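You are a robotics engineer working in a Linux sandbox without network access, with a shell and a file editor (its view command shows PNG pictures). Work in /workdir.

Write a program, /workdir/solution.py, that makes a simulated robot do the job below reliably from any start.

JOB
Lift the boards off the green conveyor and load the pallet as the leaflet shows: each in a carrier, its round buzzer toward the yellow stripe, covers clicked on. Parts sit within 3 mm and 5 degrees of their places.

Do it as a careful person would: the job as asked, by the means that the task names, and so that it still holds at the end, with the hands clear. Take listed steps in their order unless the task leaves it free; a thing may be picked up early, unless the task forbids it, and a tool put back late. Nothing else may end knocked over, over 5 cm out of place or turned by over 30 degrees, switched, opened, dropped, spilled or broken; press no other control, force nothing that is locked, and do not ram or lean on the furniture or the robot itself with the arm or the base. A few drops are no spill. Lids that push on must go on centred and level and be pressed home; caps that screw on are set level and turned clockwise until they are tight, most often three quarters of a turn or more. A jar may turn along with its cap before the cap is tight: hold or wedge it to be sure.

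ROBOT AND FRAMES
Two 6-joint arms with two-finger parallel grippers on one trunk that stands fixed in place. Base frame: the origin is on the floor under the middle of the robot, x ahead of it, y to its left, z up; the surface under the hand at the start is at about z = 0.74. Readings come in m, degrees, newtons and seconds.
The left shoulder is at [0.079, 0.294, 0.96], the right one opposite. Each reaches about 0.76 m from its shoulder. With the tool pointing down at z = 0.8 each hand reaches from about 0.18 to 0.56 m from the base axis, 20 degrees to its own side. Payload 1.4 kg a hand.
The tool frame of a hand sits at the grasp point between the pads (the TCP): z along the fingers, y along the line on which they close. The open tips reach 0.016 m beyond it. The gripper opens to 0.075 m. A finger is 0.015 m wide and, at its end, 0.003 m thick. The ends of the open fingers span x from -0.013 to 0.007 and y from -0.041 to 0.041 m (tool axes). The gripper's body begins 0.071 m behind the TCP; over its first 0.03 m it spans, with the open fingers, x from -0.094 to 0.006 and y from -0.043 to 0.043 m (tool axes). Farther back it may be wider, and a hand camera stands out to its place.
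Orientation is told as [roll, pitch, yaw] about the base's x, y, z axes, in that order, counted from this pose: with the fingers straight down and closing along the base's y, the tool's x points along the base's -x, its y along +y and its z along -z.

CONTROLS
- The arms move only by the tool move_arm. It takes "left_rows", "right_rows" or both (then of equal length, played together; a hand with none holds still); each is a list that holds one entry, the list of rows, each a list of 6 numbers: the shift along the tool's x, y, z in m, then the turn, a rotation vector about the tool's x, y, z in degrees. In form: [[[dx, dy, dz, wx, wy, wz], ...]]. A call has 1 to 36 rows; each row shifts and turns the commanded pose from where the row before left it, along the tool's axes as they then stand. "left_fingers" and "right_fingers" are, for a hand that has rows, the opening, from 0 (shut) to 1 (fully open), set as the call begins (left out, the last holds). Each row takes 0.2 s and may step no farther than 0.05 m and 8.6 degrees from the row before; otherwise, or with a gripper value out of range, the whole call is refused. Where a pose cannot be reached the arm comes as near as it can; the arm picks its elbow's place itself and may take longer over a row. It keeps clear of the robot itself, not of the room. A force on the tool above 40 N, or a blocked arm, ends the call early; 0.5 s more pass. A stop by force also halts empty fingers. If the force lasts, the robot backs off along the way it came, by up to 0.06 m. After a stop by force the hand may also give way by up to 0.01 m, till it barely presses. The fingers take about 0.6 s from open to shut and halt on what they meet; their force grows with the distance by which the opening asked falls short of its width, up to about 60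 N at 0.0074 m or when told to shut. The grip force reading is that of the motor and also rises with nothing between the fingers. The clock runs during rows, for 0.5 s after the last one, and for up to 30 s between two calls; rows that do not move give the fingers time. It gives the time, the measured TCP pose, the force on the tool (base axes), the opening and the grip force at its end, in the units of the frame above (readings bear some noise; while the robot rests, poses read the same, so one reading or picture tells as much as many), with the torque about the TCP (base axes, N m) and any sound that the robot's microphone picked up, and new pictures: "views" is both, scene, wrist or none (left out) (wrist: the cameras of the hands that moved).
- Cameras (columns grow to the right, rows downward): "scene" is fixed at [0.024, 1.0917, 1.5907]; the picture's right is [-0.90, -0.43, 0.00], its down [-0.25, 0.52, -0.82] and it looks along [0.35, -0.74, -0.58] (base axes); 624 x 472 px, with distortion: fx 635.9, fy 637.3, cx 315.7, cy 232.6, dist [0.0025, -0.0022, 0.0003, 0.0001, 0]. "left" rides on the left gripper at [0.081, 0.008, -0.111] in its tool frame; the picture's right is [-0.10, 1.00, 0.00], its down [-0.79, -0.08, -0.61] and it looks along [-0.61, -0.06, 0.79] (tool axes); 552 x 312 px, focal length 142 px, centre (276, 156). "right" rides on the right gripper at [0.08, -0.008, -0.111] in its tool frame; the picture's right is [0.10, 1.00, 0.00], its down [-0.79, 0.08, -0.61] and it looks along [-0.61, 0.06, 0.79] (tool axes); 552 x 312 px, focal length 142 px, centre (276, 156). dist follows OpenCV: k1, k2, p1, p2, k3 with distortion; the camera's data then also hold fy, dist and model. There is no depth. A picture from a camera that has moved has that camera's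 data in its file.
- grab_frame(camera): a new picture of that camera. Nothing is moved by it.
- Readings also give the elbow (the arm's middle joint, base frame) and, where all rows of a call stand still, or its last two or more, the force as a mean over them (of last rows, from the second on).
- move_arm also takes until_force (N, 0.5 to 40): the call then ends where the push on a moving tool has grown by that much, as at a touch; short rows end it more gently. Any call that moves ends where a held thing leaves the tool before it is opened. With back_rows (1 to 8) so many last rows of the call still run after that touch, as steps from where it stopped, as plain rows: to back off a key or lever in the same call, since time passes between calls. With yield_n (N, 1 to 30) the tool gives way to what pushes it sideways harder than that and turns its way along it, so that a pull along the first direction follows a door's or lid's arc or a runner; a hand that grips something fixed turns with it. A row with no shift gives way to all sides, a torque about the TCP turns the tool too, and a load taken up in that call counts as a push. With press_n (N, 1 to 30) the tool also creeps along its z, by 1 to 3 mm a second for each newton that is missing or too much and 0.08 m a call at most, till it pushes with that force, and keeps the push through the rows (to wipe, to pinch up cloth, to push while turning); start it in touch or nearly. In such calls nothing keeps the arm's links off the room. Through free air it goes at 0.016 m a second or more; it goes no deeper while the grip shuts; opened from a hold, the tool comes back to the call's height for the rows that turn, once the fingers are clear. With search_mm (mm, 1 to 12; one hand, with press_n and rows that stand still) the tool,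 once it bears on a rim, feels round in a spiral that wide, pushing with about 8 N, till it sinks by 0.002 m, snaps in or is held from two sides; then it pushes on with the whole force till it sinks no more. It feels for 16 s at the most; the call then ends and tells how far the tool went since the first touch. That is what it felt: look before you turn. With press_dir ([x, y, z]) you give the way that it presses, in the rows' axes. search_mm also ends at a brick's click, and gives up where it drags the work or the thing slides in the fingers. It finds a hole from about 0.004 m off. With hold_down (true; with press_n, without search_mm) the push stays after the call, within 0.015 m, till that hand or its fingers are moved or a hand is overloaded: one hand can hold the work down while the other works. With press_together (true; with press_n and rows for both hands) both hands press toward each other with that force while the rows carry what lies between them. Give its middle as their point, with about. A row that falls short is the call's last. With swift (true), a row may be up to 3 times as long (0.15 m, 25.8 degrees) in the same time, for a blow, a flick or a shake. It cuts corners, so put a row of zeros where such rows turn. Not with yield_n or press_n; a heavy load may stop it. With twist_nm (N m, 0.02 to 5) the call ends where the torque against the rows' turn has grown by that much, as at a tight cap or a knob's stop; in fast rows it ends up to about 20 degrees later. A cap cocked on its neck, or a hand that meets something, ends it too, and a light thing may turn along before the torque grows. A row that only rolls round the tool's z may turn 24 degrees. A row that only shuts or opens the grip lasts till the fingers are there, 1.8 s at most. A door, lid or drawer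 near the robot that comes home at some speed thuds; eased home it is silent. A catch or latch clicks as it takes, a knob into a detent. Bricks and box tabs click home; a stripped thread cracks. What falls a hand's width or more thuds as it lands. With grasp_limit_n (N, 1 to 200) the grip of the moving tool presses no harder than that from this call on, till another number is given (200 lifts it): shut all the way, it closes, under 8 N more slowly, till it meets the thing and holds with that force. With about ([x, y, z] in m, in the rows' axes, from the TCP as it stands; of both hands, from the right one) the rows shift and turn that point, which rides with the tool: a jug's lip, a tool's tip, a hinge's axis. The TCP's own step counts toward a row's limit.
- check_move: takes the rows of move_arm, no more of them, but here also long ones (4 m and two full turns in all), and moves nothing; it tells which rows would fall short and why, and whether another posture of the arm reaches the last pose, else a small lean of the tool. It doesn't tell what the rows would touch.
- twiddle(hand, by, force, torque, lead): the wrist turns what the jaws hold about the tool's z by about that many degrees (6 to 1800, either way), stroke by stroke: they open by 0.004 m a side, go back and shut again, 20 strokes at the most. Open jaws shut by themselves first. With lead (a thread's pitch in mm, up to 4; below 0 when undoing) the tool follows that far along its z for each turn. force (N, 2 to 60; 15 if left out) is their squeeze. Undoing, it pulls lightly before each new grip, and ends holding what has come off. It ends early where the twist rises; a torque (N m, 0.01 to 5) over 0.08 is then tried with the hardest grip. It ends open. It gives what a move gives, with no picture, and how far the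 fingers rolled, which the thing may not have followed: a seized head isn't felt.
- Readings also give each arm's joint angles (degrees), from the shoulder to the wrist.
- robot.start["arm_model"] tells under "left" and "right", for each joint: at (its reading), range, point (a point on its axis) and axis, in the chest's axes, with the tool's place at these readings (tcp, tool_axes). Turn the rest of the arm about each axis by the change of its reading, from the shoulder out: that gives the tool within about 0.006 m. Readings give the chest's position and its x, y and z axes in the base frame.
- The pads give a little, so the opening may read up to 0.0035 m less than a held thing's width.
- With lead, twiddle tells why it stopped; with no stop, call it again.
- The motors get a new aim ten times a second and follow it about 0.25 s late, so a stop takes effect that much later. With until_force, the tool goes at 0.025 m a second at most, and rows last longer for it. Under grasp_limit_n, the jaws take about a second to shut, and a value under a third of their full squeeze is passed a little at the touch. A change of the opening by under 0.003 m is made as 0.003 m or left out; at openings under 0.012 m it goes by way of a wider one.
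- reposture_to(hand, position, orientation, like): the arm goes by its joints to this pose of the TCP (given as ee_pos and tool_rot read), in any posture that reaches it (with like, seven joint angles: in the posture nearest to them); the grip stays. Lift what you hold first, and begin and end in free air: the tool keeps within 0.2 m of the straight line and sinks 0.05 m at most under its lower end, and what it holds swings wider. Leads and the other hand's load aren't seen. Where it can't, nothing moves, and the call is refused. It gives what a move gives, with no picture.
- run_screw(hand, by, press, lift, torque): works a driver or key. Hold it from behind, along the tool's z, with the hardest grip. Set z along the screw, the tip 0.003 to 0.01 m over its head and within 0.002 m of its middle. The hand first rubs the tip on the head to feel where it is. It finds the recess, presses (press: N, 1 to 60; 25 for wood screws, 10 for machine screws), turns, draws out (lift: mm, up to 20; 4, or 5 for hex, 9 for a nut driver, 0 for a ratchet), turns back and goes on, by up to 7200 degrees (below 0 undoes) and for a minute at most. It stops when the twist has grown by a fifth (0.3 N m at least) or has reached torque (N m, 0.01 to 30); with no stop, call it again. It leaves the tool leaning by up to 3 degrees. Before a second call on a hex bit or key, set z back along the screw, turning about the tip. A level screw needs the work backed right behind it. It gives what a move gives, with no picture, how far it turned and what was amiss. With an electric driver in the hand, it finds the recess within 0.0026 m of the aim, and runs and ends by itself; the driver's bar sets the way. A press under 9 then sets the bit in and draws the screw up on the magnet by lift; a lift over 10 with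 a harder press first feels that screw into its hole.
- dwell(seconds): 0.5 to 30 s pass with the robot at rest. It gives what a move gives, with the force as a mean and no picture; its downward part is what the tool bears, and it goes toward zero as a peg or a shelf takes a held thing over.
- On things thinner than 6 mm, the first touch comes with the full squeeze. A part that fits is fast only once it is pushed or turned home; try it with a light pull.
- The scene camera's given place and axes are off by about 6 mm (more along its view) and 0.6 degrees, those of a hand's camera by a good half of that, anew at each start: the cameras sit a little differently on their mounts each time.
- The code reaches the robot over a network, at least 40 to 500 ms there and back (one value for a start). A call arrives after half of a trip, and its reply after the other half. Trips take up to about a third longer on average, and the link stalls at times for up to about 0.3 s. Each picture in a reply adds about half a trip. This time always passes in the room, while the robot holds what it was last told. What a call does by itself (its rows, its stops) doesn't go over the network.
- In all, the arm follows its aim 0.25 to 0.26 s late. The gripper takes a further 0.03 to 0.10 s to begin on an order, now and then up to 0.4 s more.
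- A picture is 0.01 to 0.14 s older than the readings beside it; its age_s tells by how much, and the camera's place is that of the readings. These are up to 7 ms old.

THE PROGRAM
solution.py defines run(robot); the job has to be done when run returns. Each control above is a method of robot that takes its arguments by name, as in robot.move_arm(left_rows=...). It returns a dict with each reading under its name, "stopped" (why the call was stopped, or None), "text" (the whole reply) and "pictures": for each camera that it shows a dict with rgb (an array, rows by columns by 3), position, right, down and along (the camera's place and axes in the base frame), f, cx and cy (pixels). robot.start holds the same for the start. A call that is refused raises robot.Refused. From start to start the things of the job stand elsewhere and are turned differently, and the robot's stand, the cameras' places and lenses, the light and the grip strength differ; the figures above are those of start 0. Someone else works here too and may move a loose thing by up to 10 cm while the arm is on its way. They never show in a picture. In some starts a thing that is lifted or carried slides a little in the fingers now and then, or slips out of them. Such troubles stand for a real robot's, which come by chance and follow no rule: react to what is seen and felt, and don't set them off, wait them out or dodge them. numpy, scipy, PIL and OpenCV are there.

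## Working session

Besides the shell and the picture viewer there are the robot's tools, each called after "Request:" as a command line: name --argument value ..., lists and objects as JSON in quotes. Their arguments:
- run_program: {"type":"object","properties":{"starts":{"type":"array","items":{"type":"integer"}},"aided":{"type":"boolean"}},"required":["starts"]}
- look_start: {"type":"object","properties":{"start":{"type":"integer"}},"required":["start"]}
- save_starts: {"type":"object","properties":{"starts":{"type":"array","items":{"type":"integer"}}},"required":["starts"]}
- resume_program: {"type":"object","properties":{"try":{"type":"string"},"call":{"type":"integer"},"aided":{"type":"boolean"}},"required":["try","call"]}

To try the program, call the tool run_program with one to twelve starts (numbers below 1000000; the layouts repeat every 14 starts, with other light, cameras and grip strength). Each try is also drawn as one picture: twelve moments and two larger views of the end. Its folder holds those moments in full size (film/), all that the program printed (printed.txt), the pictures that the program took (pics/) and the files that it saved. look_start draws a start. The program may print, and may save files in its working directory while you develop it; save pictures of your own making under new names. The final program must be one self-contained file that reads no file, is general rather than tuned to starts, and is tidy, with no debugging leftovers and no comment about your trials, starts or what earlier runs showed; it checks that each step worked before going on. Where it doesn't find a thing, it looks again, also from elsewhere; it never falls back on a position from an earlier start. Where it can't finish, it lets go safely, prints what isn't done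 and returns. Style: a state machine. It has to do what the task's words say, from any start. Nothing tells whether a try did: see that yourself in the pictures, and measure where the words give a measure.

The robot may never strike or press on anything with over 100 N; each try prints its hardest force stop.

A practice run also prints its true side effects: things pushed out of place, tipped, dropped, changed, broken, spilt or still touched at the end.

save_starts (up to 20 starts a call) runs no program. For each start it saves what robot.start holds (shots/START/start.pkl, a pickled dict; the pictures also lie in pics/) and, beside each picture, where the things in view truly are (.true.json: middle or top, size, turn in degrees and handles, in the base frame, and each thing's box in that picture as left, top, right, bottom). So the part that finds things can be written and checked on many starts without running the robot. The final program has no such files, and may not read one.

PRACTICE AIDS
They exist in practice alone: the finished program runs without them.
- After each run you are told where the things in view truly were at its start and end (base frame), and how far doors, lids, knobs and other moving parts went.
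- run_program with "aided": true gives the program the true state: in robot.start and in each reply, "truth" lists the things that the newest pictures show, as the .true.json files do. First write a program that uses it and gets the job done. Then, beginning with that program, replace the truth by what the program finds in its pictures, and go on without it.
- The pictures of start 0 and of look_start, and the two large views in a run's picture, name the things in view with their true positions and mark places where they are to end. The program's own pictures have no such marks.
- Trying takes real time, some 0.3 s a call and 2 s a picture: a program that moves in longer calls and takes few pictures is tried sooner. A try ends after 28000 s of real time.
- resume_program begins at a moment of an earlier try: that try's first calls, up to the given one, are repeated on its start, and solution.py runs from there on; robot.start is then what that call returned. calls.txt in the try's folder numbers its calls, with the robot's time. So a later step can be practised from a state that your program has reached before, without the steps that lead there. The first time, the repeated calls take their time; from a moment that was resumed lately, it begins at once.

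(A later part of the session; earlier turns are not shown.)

View /tmp/a.png

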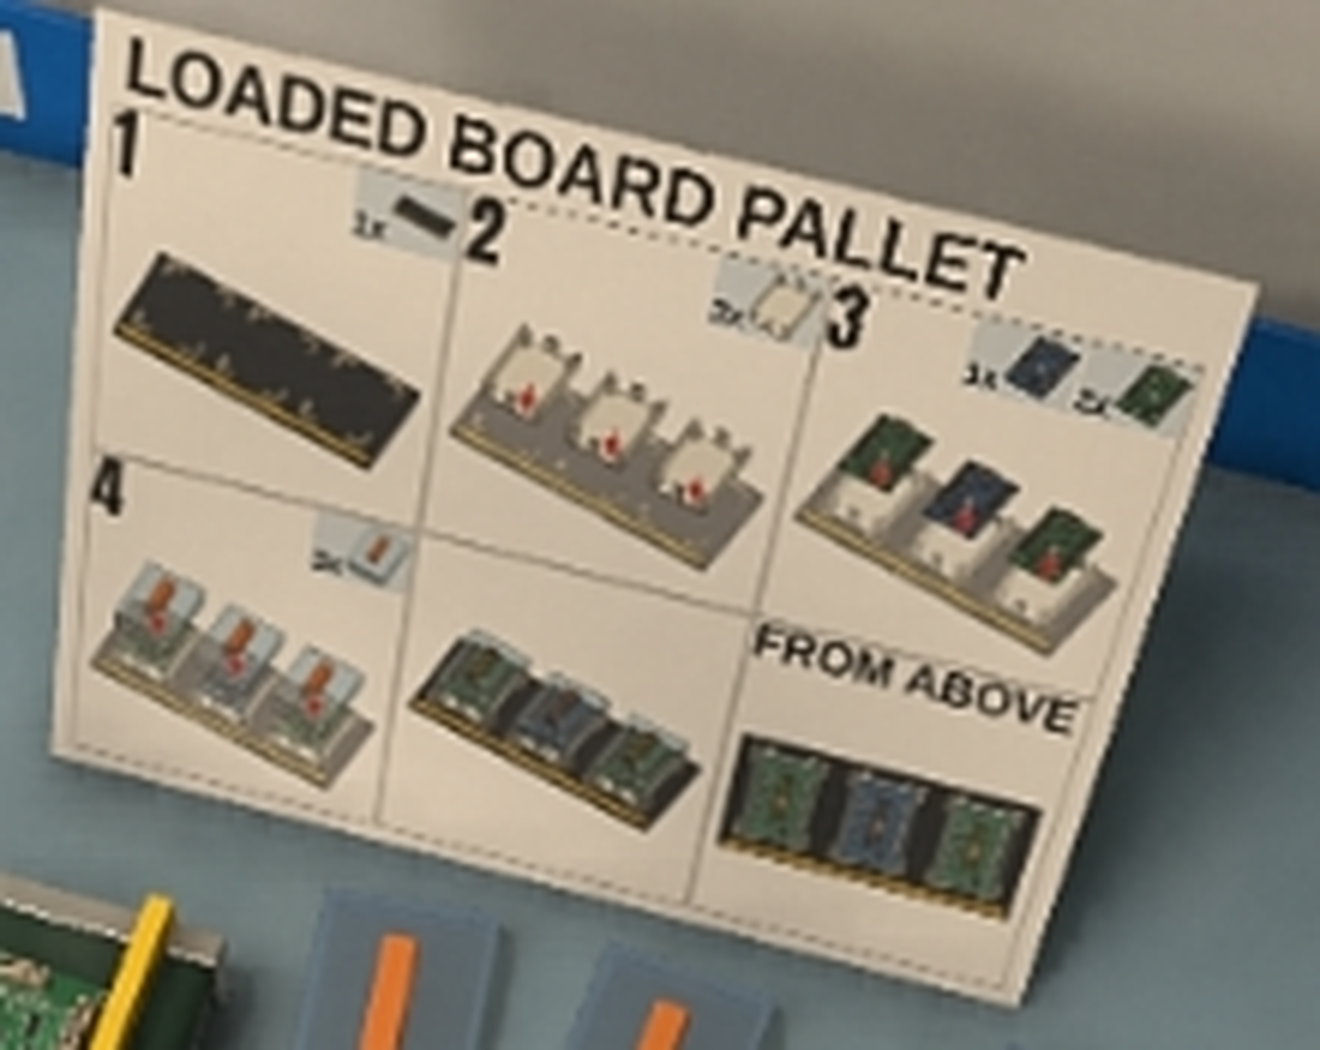

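View /tmp/m1.png

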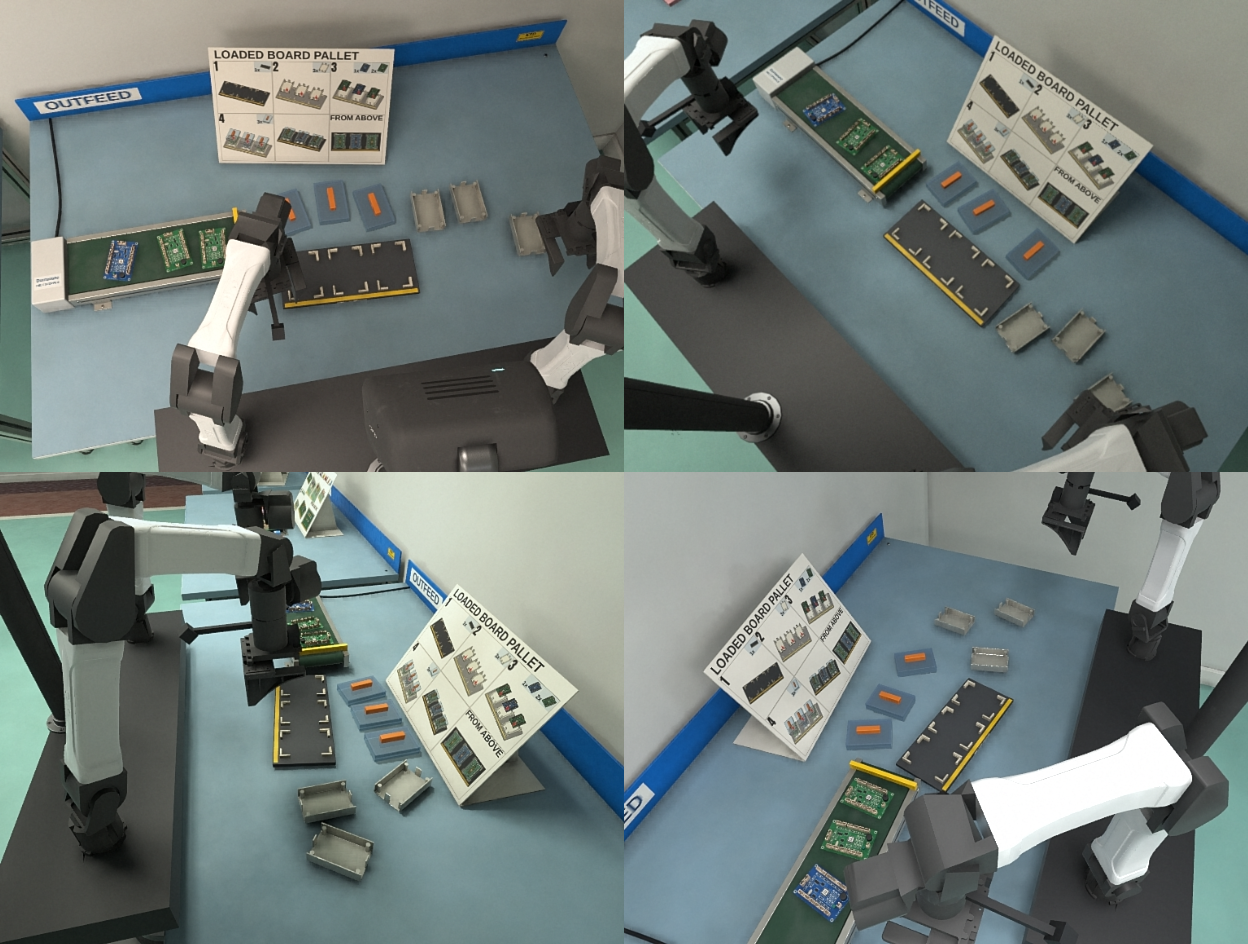

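View /tmp/m2.png

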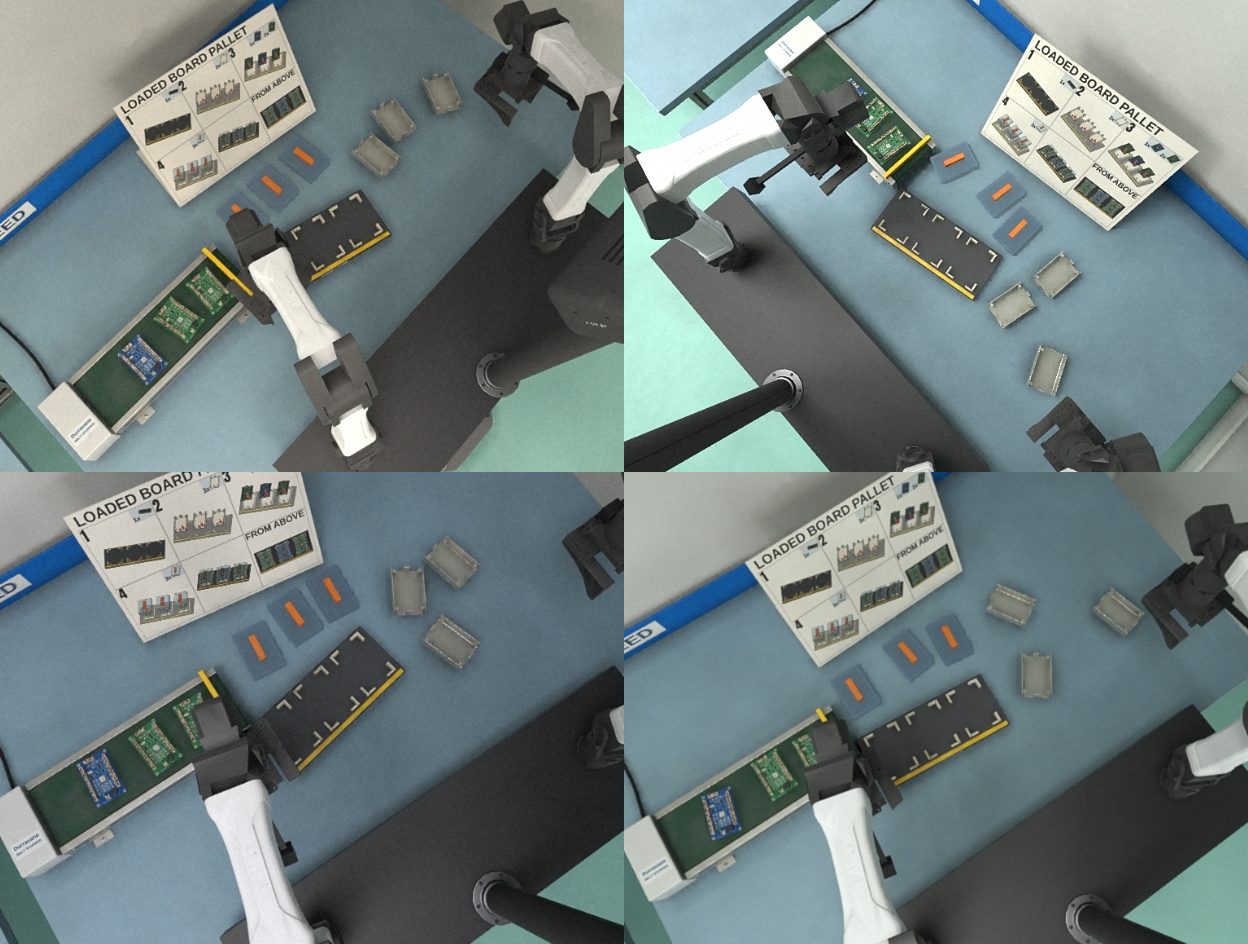

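View /tmp/m3.png

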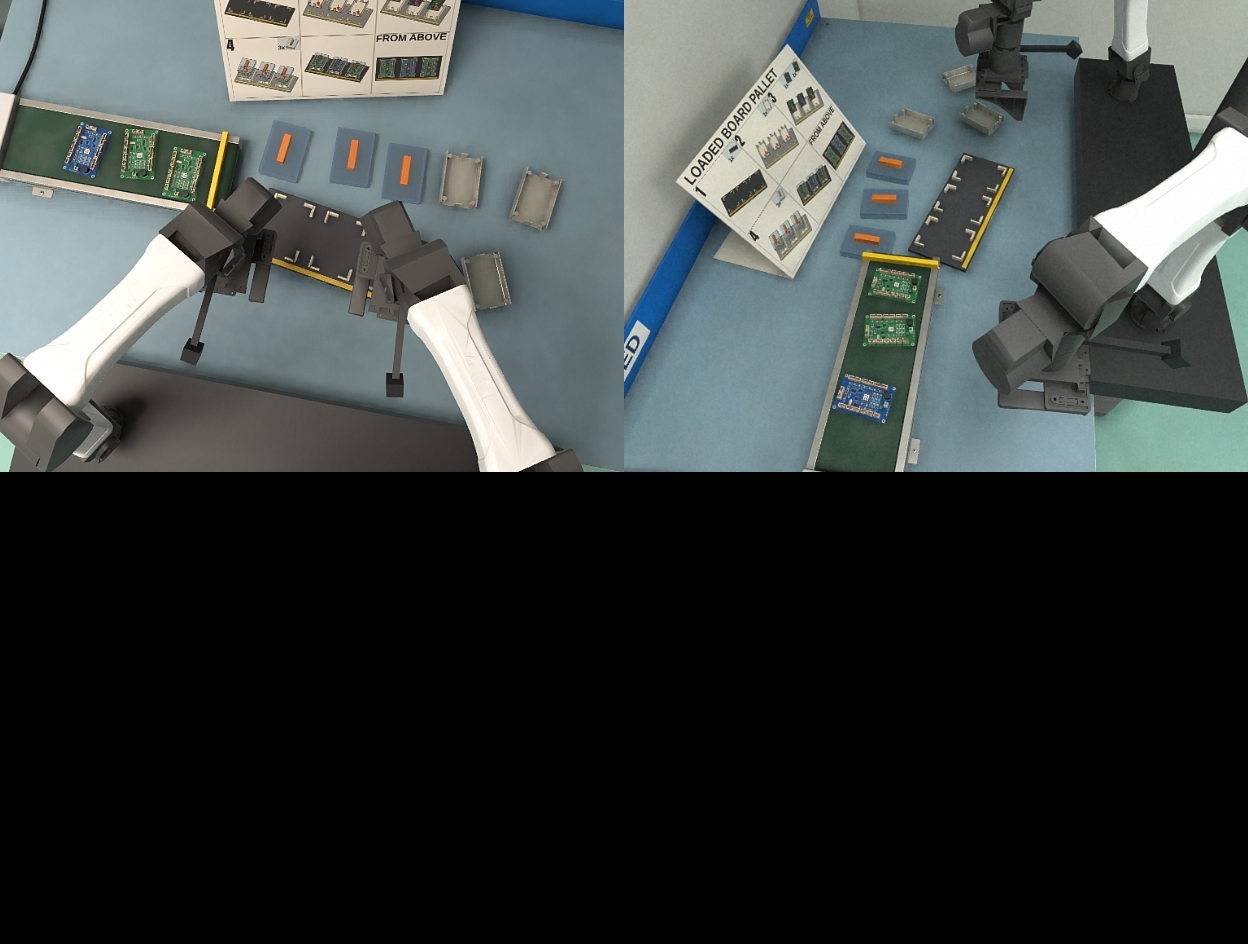

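```bash
mkdir -p /workdir/dev; cd /workdir/dev; cat > kin.py <<'EOF'
import numpy as np, pickle
from scipy.spatial.transform import Rotation as Rot
from scipy.optimize import least_squares
R0=np.diag([-1.,1,-1])
def rpy(r,p,y): return Rot.from_euler('xyz',[r,p,y],degrees=True).as_matrix()@R0
class Arm:
    def __init__(s,m,chest=(0,0,0.96)):
        s.idx=[0,1,3,4,5,6]
        s.at=np.array(m['at'])[s.idx]; s.rng=np.array(m['range'])[s.idx]
        s.pt=np.array(m['point'])[s.idx]+chest; s.ax=np.array(m['axis'])[s.idx]; s.ax/=np.linalg.norm(s.ax,axis=1)[:,None]
        s.tcp=np.array(m['tcp'])+chest; s.R=np.array(m['tool_axes']).T
    def fk(s,q):
        R=np.eye(3);t=np.zeros(3)
        for i in range(6):
            Ri=Rot.from_rotvec(s.ax[i]*np.radians(q[i]-s.at[i])).as_matrix()
            t=t+R@(s.pt[i]-Ri@s.pt[i]); R=R@Ri
        return R@s.tcp+t,R@s.R
    def ik(s,p,R,q0=None):
        def f(q):
            a,b=s.fk(q); return np.r_[(a-p)*1000,Rot.from_matrix(b@R.T).as_rotvec()*300]
        r=least_squares(f,np.clip(s.at if q0 is None else q0,s.rng[:,0]+.1,s.rng[:,1]-.1),bounds=(s.rng[:,0],s.rng[:,1]))
        return r.x,np.linalg.norm(r.fun)
if __name__=='__main__':
    d=pickle.load(open('../shots/0/start.pkl','rb'))
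    np.set_printoptions(precision=1,suppress=True)
    L=Arm(d['arm_model']['left']);Rr=Arm(d['arm_model']['right'])
    for name,A,p,yaw in [('board',L,(.53,.28,.805),0),('board',L,(.53,.5,.805),-10),('mid',L,(.46,-.02,.77),0),('Lright',L,(.46,-.12,.77),0),('Lright up',L,(.46,-.12,.83),0),('Lleft',L,(.46,.08,.77),0),('Rleft',Rr,(.45,.14,.76),0),('Rleft up',Rr,(.45,.14,.83),0),('cover',Rr,(.646,-.12,.77),-10),('cover',Rr,(.643,-.017,.77),4),('cover',L,(.612,.016,.77),24),('cover',L,(.61,.107,.77),-22),('carr',Rr,(.628,-.458,.76),31),('carr',Rr,(.591,-.227,.76),30)]:
        out=[]
        for t in range(0,55,5):
            q,e=A.ik(np.array(p),rpy(0,-t,yaw))
            if e<.5: out.append((t,q.round(0)))
        print(name,p,yaw,out[0] if out else None,out[1:3])
EOF
python3 kin.py
```

```text
board (0.53, 0.28, 0.805) 0 (0, array([ 2., 67., 41., 72., 90.,  2.])) [(5, array([ 2., 59., 56., 60., 90.,  2.])), (10, array([ 2., 53., 67., 50., 90.,  2.]))]
board (0.53, 0.5, 0.805) -10 (10, array([-22.,  66.,  43.,  63.,  85., -32.])) [(15, array([-23.,  59.,  55.,  53.,  82., -32.])), (20, array([-24.,  54.,  65.,  44.,  79., -32.]))]
mid (0.46, -0.02, 0.77) 0 (5, array([37., 78., 27., 72., 93., 37.])) [(10, array([38., 68., 46., 58., 96., 37.])), (15, array([39., 62., 57., 49., 99., 38.]))]
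Lright (0.46, -0.12, 0.77) 0 (30, array([ 50.,  74.,  37.,  49., 112.,  46.])) [(35, array([ 51.,  68.,  49.,  39., 116.,  45.])), (40, array([ 52.,  65.,  57.,  30., 120.,  45.]))]
Lright up (0.46, -0.12, 0.83) 0 (30, array([ 50.,  74.,  22.,  63., 112.,  46.])) [(35, array([ 51.,  65.,  42.,  49., 116.,  45.])), (40, array([ 52.,  60.,  53.,  40., 120.,  45.]))]
Lleft (0.46, 0.08, 0.77) 0 (0, array([26., 62., 58., 60., 90., 26.])) [(5, array([27., 57., 68., 51., 92., 27.])), (10, array([28., 52., 76., 42., 95., 28.]))]
Rleft (0.45, 0.14, 0.76) 0 (30, array([ 52.,  83.,  20.,  57., 113.,  48.])) [(35, array([ 53.,  74.,  40.,  43., 117.,  47.])), (40, array([ 54.,  70.,  50.,  34., 121.,  47.]))]
Rleft up (0.45, 0.14, 0.83) 0 (35, array([ 53.,  71.,  29.,  57., 117.,  47.])) [(40, array([ 54.,  65.,  44.,  45., 121.,  47.])), (45, array([ 55.,  61.,  54.,  36., 126.,  46.]))]
cover (0.646, -0.12, 0.77) -10 (35, array([ 20.,  74.,  39.,  36., 107.,  25.])) [(40, array([ 21.,  68.,  53.,  23., 109.,  24.])), (45, array([ 21.,  64.,  63.,  12., 112.,  23.]))]
cover (0.643, -0.017, 0.77) 4 (40, array([ 29.,  87.,  14.,  42., 106.,  19.])) [(45, array([ 29.,  74.,  43.,  21., 107.,  18.])), (50, array([ 30.,  70.,  55.,   8., 109.,  17.]))]
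cover (0.612, 0.016, 0.77) 24 (45, array([ 34.,  87.,  14.,  51., 127.,  49.])) [(50, array([ 35.,  77.,  37.,  34., 131.,  47.]))]
cover (0.61, 0.107, 0.77) -22 (25, array([19., 72., 39., 43., 89., -3.])) [(30, array([19., 65., 55., 30., 89., -3.])), (35, array([19., 60., 67., 18., 88., -2.]))]
carr (0.628, -0.458, 0.76) 31 (30, array([-19.,  82.,  22.,  56.,  68., -46.])) [(35, array([-20.,  73.,  41.,  42.,  64., -45.])), (40, array([-21.,  69.,  52.,  32.,  59., -45.]))]
carr (0.591, -0.227, 0.76) 30 (15, array([  8.,  71.,  43.,  52.,  84., -22.])) [(20, array([  7.,  64.,  57.,  41.,  82., -22.])), (25, array([  7.,  59.,  68.,  30.,  80., -21.]))]
```

```bash
cd /workdir; cat > solution.py <<'EOF'
import numpy as np, pickle, os, sys, time
from scipy.spatial.transform import Rotation as Rot
R0=np.diag([-1.,1,-1])
def rpy(r,p,y): return Rot.from_euler('xyz',[r,p,y],degrees=True).as_matrix()@R0
def rows_to(p0,Ra,p1,Rb,step=0.03,ang=6):
    rv=Rot.from_matrix(Ra.T@Rb).as_rotvec()
    n=int(max(1,np.ceil(np.linalg.norm(p1-p0)/step),np.ceil(np.degrees(np.linalg.norm(rv))/ang)))
    rows=[];R=Ra
    for i in range(n):
        rows.append([*(R.T@(p1-p0)/n),*np.degrees(rv/n)]); R=R@Rot.from_rotvec(rv/n).as_matrix()
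    return [[float(x) for x in r] for r in rows]
def run(robot):
    print(os.getcwd(),os.listdir('.'),os.path.exists('/workdir/dev'),sys.version)
    last=[robot.start]; log=[]
    cmd={h:(np.array(robot.start[h+'_ee_pos']),rpy(*robot.start[h+'_tool_rot'])) for h in('left','right')}
    def go(h,p,e,views='wrist',**k):
        p=np.array(p);R=rpy(*e)
        r=robot.move_arm(**{h+'_rows':[rows_to(*cmd[h],p,R)]},views=views,**k)
        cmd[h]=(p,R)
        print(h,p,e,'->',r[h+'_ee_pos'],r[h+'_tool_rot'],r[h+'_force'],r['time_s'],r['stopped'])
        log.append(r); return r
    r=go('left',(.47,.33,.90),(0,0,0)); print(r['text']); print(r.keys())
    go('left',(.50,.30,.85),(0,0,0))
    go('left',(.50,.46,.85),(0,-5,0))
    go('left',(.45,.30,.90),(0,0,0))
    go('left',(.44,.08,.90),(0,-10,0))
    go('left',(.44,.08,.80),(0,0,0))
    go('left',(.44,.08,.85),(0,-20,0))
    go('left',(.56,.11,.83),(0,-30,0))
    go('left',(.40,.3,.95),(0,0,0),views='both')
    go('right',(.42,-.44,.88),(0,0,0))
    go('right',(.44,-.46,.80),(0,0,0))
    go('right',(.44,-.30,.80),(0,0,8))
    go('right',(.40,-.30,.80),(0,0,60))
    go('right',(.44,-.12,.81),(0,0,0))
    go('right',(.55,-.14,.81),(0,-25,0))
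    go('right',(.35,-.3,.95),(0,0,0),views='both')
    for i in range(3):
        r=robot.move_arm(right_rows=[[[0]*6]*2]); print(r['right_ee_pos'],r['right_tool_rot'])
    print(robot.check_move(right_rows=[[[-.3,0,0,0,0,0]]])['text'])
    pickle.dump(log,open('log.pkl','wb'))
EOF
```

```text
(no output)
```

Request:
run_program --starts '[0]' --aided true

```text
start 0: the program ran to its end; ended at 42 s after 20 calls; force stops 0; side effects: none; picture: runs/002_start0/film.png
truly, at the start (base frame, m): board pallet middle [0.449, -0.02, 0.751], turned -91.0 degrees; aluminium board carrier middle [0.562, -0.252, 0.753], turned -84.0 degrees; aluminium board carrier middle [0.431, -0.288, 0.753], turned -82.0 degrees; aluminium board carrier middle [0.392, -0.46, 0.753], turned -100.0 degrees; green controller board middle [0.512, 0.374, 0.805], turned -87.0 degrees; blue controller board middle [0.519, 0.475, 0.805], turned -100.0 degrees; green controller board middle [0.513, 0.293, 0.805], turned -88.0 degrees; transit cover middle [0.594, 0.119, 0.758], turned -98.0 degrees; transit cover middle [0.599, 0.001, 0.758], turned -98.0 degrees; transit cover middle [0.595, -0.144, 0.758], turned -90.0 degrees
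truly, at the end (base frame, m): board pallet middle [0.449, -0.02, 0.751], turned -91.0 degrees; aluminium board carrier middle [0.562, -0.252, 0.753], turned -84.0 degrees; aluminium board carrier middle [0.431, -0.288, 0.753], turned -82.0 degrees; aluminium board carrier middle [0.392, -0.46, 0.753], turned -100.0 degrees; green controller board middle [0.512, 0.374, 0.805], turned -87.0 degrees; blue controller board middle [0.519, 0.475, 0.805], turned -100.0 degrees; green controller board middle [0.513, 0.293, 0.805], turned -88.0 degrees; transit cover middle [0.594, 0.119, 0.758], turned -98.0 degrees; transit cover middle [0.599, 0.001, 0.758], turned -98.0 degrees; transit cover middle [0.595, -0.144, 0.758], turned -90.0 degrees
low a turn about the tool's z of: [110.0, -120.0]
chest position: [0.0, 0.0001, 0.9599]
chest axes: [[1.0, 0.0, 0.0], [0.0, 1.0, 0.0], [0.0, 0.0, 1.0]]
dict_keys(['stopped', 'text', 'time_s', 'left_ee_pos', 'left_tool_rot', 'left_force', 'left_moment', 'left_gripper_width', 'left_grasp_force', 'left_joint angles', 'left_elbow', 'right_ee_pos', 'right_tool_rot', 'right_force', 'right_moment', 'right_gripper_width', 'right_grasp_force', 'right_joint angles', 'right_elbow', "left joints allow a turn about the tool's z of", 'chest position', 'chest axes', 'truth', 'pictures'])
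left [0.5  0.3  0.85] (0, 0, 0) -> [0.4936, 0.3035, 0.8538] [0.4, 0.4, -0.4] [-3.7, -0.1, -1.2] 3.8 None
left [0.5  0.46 0.85] (0, -5, 0) -> [0.499, 0.4627, 0.8561] [0.8, -5.5, 0.9] [-2.0, -0.9, -0.3] 6.1 None
left [0.45 0.3  0.9 ] (0, 0, 0) -> [0.4553, 0.299, 0.8925] [-0.9, -0.3, -1.2] [3.2, -1.0, 0.4] 8.4 None
left [0.44 0.08 0.9 ] (0, -10, 0) -> [0.4355, 0.0801, 0.9046] [-1.0, -9.7, -1.0] [-3.1, 1.1, -0.3] 11.1 None
left [0.44 0.08 0.8 ] (0, 0, 0) -> [0.4343, 0.0824, 0.8024] [1.3, 0.2, 0.2] [-4.1, 0.8, -0.1] 13.0 None
left [0.44 0.08 0.85] (0, -20, 0) -> [0.4357, 0.0811, 0.844] [0.2, -17.7, -0.7] [2.8, -2.4, 0.2] 14.9 None
left [0.56 0.11 0.83] (0, -30, 0) -> [0.5548, 0.1086, 0.8348] [-0.9, -29.4, 0.6] [-3.3, 0.6, 0.7] 17.0 None
left [0.4  0.3  0.95] (0, 0, 0) -> [0.401, 0.2999, 0.9376] [0.7, 1.0, 0.9] [0.7, 0.1, -1.2] 20.1 None
right [ 0.42 -0.44  0.88] (0, 0, 0) -> [0.4174, -0.4422, 0.8825] [-0.4, -0.2, 0.2] [-2.4, 0.1, -0.5] 22.4 None
right [ 0.44 -0.46  0.8 ] (0, 0, 0) -> [0.433, -0.4539, 0.8043] [0.1, 1.2, -0.4] [-2.8, 1.3, -0.2] 24.2 None
right [ 0.44 -0.3   0.8 ] (0, 0, 8) -> [0.4371, -0.3017, 0.7914] [0.3, 1.6, 8.7] [2.4, -0.2, -0.5] 26.4 None
right [ 0.4 -0.3  0.8] (0, 0, 60) -> [0.3979, -0.3029, 0.7936] [1.2, 0.7, 58.5] [1.8, -0.5, -0.1] 29.4 None
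right [ 0.44 -0.12  0.81] (0, 0, 0) -> [0.4443, -0.1213, 0.8159] [1.0, -1.3, 1.6] [-3.2, -1.5, -0.9] 32.5 None
right [ 0.55 -0.14  0.81] (0, -25, 0) -> [0.5476, -0.1346, 0.8172] [0.9, -24.4, -0.5] [2.1, 1.0, 0.0] 34.5 None
right [ 0.35 -0.3   0.95] (0, 0, 0) -> [0.3572, -0.2987, 0.9471] [-0.6, -0.7, -0.4] [1.2, 0.5, -0.2] 37.6 None
[0.3547, -0.2985, 0.9475] [-0.4, -0.1, -0.1]
[0.3547, -0.2986, 0.9475] [-0.4, -0.1, -0.1]
[0.3546, -0.2986, 0.9475] [-0.4, -0.1, -0.1]
right hand would fall short: row 1 (row 1: joint 4 at its end (1 is at the shoulder); short by 0.172 m and 0.0 degrees; no clear posture reaches the last pose from here)
```

```bash
cd /workdir; ls runs/002_start0 runs/002_start0/pics; head -30 runs/002_start0/printed.txt; cat runs/002_start0/calls.txt | head
cat > dev/mont.py <<'EOF'
import sys
from PIL import Image
def mont(files,out,cols=2,scale=1.0,crop=None):
    ims=[Image.open(f).convert('RGB') for f in files]
    if crop: ims=[i.crop(crop) for i in ims]
    ims=[i.resize((int(i.width*scale),int(i.height*scale)),Image.BICUBIC) for i in ims]
    W=max(i.width for i in ims);H=max(i.height for i in ims)
    m=Image.new('RGB',(cols*W,H*((len(ims)+cols-1)//cols)))
    for k,i in enumerate(ims): m.paste(i,((k%cols)*W,(k//cols)*H))
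    m.save(out)
if __name__=='__main__':
    out,cols,scale,crop=sys.argv[1:5]
    mont(sys.argv[5:],out,int(cols),float(scale),None if crop=='-' else tuple(map(int,crop.split(','))))
EOF
python3 dev/mont.py /tmp/a.png 3 1 - $(ls runs/002_start0/pics/*{left,right}.png | grep -v 000_| head -15)
```

```text
runs/002_start0:
calls.txt
film
film.png
log.pkl
pics
printed.txt
solution.py

runs/002_start0/pics:
000_left.json
000_left.png
000_right.json
000_right.png
000_scene.json
000_scene.png
001_left.json
001_left.png
002_left.json
002_left.png
003_left.json
003_left.png
005_left.json
005_left.png
006_left.json
006_left.png
007_left.json
007_left.png
009_left.json
009_left.png
010_left.json
010_left.png
011_left.json
011_left.png
011_scene.json
011_scene.png
012_right.json
012_right.png
013_right.json
013_right.png
014_right.json
014_right.png
016_right.json
016_right.png
017_right.json
017_right.png
019_right.json
019_right.png
020_right.json
020_right.png
020_scene.json
020_scene.png
/workdir/runs/002_start0 ['.link', 'solution.py', 'printed.txt', 'pics'] True 3.13.15 (main, Aug  5 2026, 12:25:43) [GCC 15.3.0]
left [0.47 0.33 0.9 ] (0, 0, 0) -> [0.4677, 0.3302, 0.9029] [0.8, -0.7, 1.0] [-3.5, 0.2, -1.2] 2.1 None
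time_s: 2.1
left_ee_pos: [0.4677, 0.3302, 0.9029]
left_tool_rot: [0.8, -0.7, 1.0]
left_force: [-3.5, 0.2, -1.2]
left_moment: [0.02, 0.03, 0.01]
left_gripper_width: 0.0751
left_grasp_force: 0.0
left_joint angles: [-3.7, 42.2, 0.0, 64.2, 72.8, 90.7, -2.7]
left_elbow: [0.257, 0.3128, 1.1551]
right_ee_pos: [0.2755, -0.4361, 0.96]
right_tool_rot: [0.0, 1.2, -0.5]
right_force: [0.4, 0.0, 0.7]
right_moment: [0.01, 0.02, 0.0]
right_gripper_width: 0.0751
right_grasp_force: 0.1
right_joint angles: [-27.4, 5.8, 0.0, 103.3, 72.0, 90.6, -26.9]
right_elbow: [0.101, -0.321, 1.223]
left joints allow a turn about the tool's z of: [110.0, -120.0]
chest position: [0.0, 0.0001, 0.9599]
chest axes: [[1.0, 0.0, 0.0], [0.0, 1.0, 0.0], [0.0, 0.0, 1.0]]
dict_keys(['stopped', 'text', 'time_s', 'left_ee_pos', 'left_tool_rot', 'left_force', 'left_moment', 'left_gripper_width', 'left_grasp_force', 'left_joint angles', 'left_elbow', 'right_ee_pos', 'right_tool_rot', 'right_force', 'right_moment', 'right_gripper_width', 'right_grasp_force', 'right_joint angles', 'right_elbow', "left joints allow a turn about the tool's z of", 'chest position', 'chest axes', 'truth', 'pictures'])
left [0.5  0.3  0.85] (0, 0, 0) -> [0.4936, 0.3035, 0.8538] [0.4, 0.4, -0.4] [-3.7, -0.1, -1.2] 3.8 None
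left [0.5  0.46 0.85] (0, -5, 0) -> [0.499, 0.4627, 0.8561] [0.8, -5.5, 0.9] [-2.0, -0.9, -0.3] 6.1 None
left [0.45 0.3  0.9 ] (0, 0, 0) -> [0.4553, 0.299, 0.8925] [-0.9, -0.3, -1.2] [3.2, -1.0, 0.4] 8.4 None
left [0.44 0.08 0.9 ] (0, -10, 0) -> [0.4355, 0.0801, 0.9046] [-1.0, -9.7, -1.0] [-3.1, 1.1, -0.3] 11.1 None
left [0.44 0.08 0.8 ] (0, 0, 0) -> [0.4343, 0.0824, 0.8024] [1.3, 0.2, 0.2] [-4.1, 0.8, -0.1] 13.0 None
left [0.44 0.08 0.85] (0, -20, 0) -> [0.4357, 0.0811, 0.844] [0.2, -17.7, -0.7] [2.8, -2.4, 0.2] 14.9 None
left [0.56 0.11 0.83] (0, -30, 0) -> [0.5548, 0.1086, 0.8348] [-0.9, -29.4, 0.6] [-3.3, 0.6, 0.7] 17.0 None
1 2.1 s move_arm
2 3.8 s move_arm
3 6.1 s move_arm
4 8.4 s move_arm
5 11.1 s move_arm
6 13.0 s move_arm
7 14.9 s move_arm
8 17.0 s move_arm
9 20.1 s move_arm
10 22.4 s move_arm
```

View /tmp/a.png

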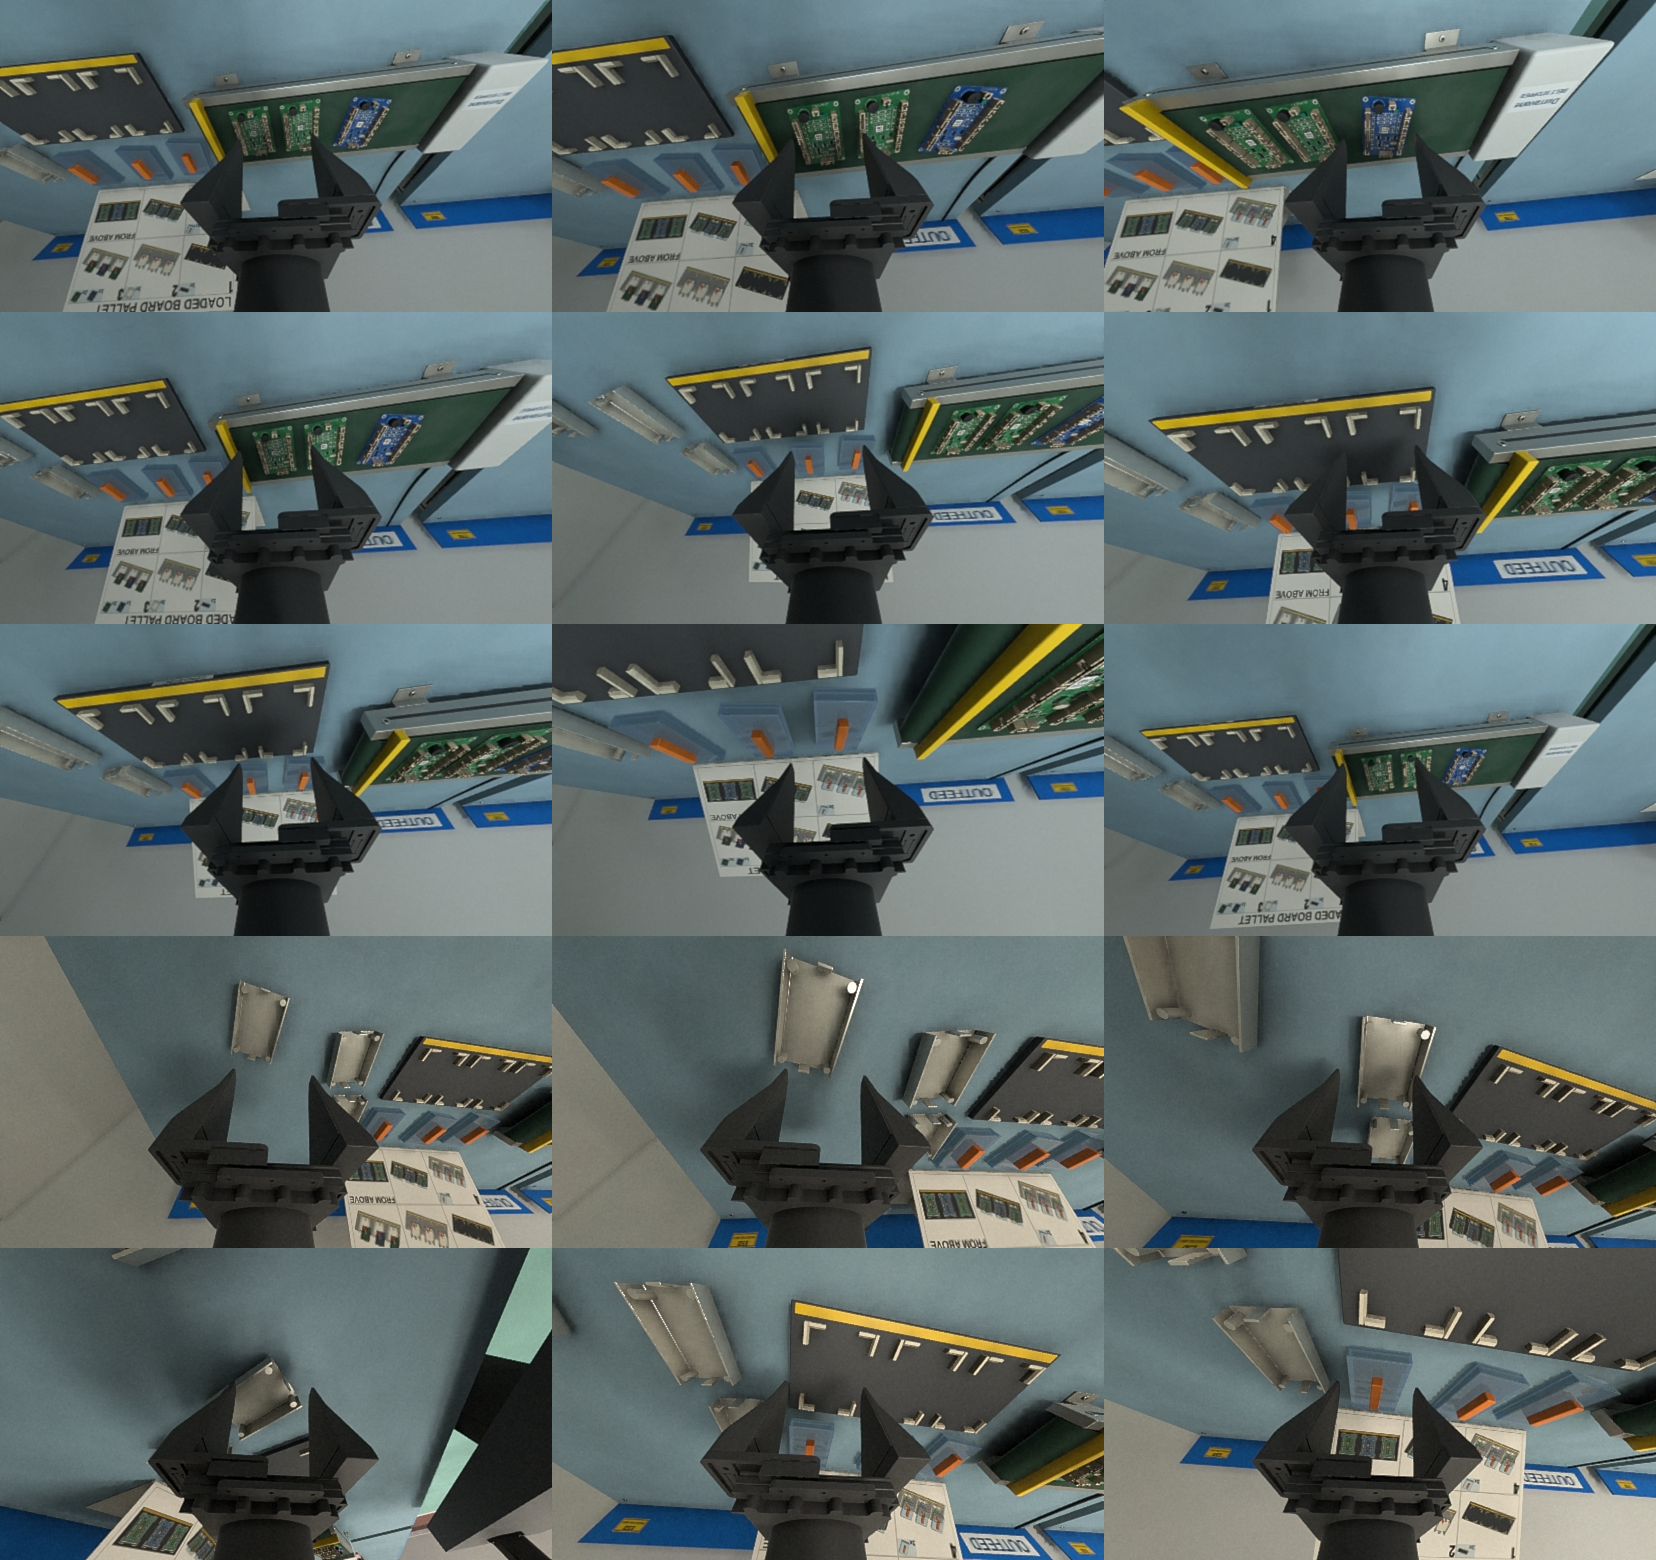

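```bash
cd /workdir; cat > dev/crop.py <<'EOF'
import sys
from PIL import Image, ImageOps
# crop.py out cols size file:x0,y0,x1,y1 ...
out,cols,size=sys.argv[1],int(sys.argv[2]),int(sys.argv[3])
ims=[]
for a in sys.argv[4:]:
    f,c=a.split(':'); i=Image.open(f).convert('RGB').crop(tuple(map(int,c.split(','))))
    s=size/max(i.size); ims.append(ImageOps.autocontrast(i,preserve_tone=True).resize((int(i.width*s),int(i.height*s)),Image.BICUBIC))
W=max(i.width for i in ims);H=max(i.height for i in ims)
m=Image.new('RGB',(cols*W,H*((len(ims)+cols-1)//cols)))
for k,i in enumerate(ims): m.paste(i,((k%cols)*W,(k//cols)*H))
m.save(out)
EOF
P=runs/002_start0/pics; python3 dev/crop.py /tmp/a.png 3 520 $P/013_right.png:195,5,335,145 $P/014_right.png:0,0,170,130 $P/017_right.png:55,20,195,160 $P/019_right.png:100,35,240,150 $P/019_right.png:220,85,430,180 $P/002_left.png:230,80,330,180
```

```text
(no output)
```

View /tmp/a.png

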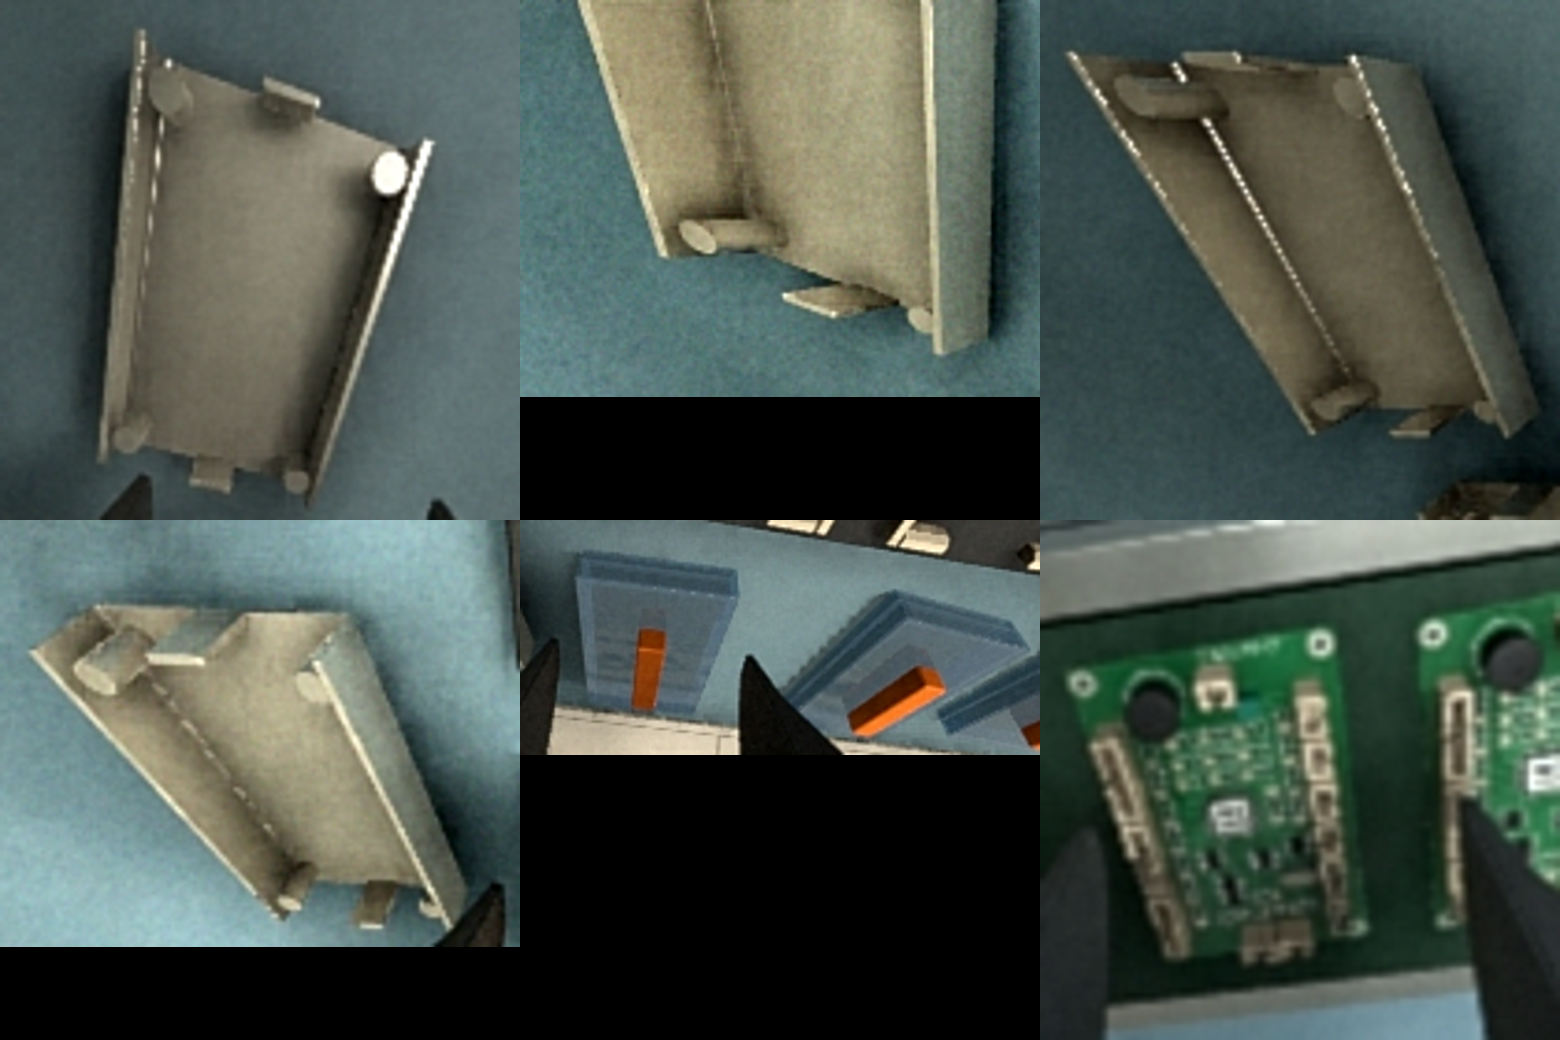

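```bash
cd /workdir; P=runs/002_start0/pics; python3 dev/crop.py /tmp/a.png 1 1400 $P/019_right.png:225,0,552,125 $P/010_left.png:0,0,330,90 $P/009_left.png:190,25,340,100
```

```text
(no output)
```

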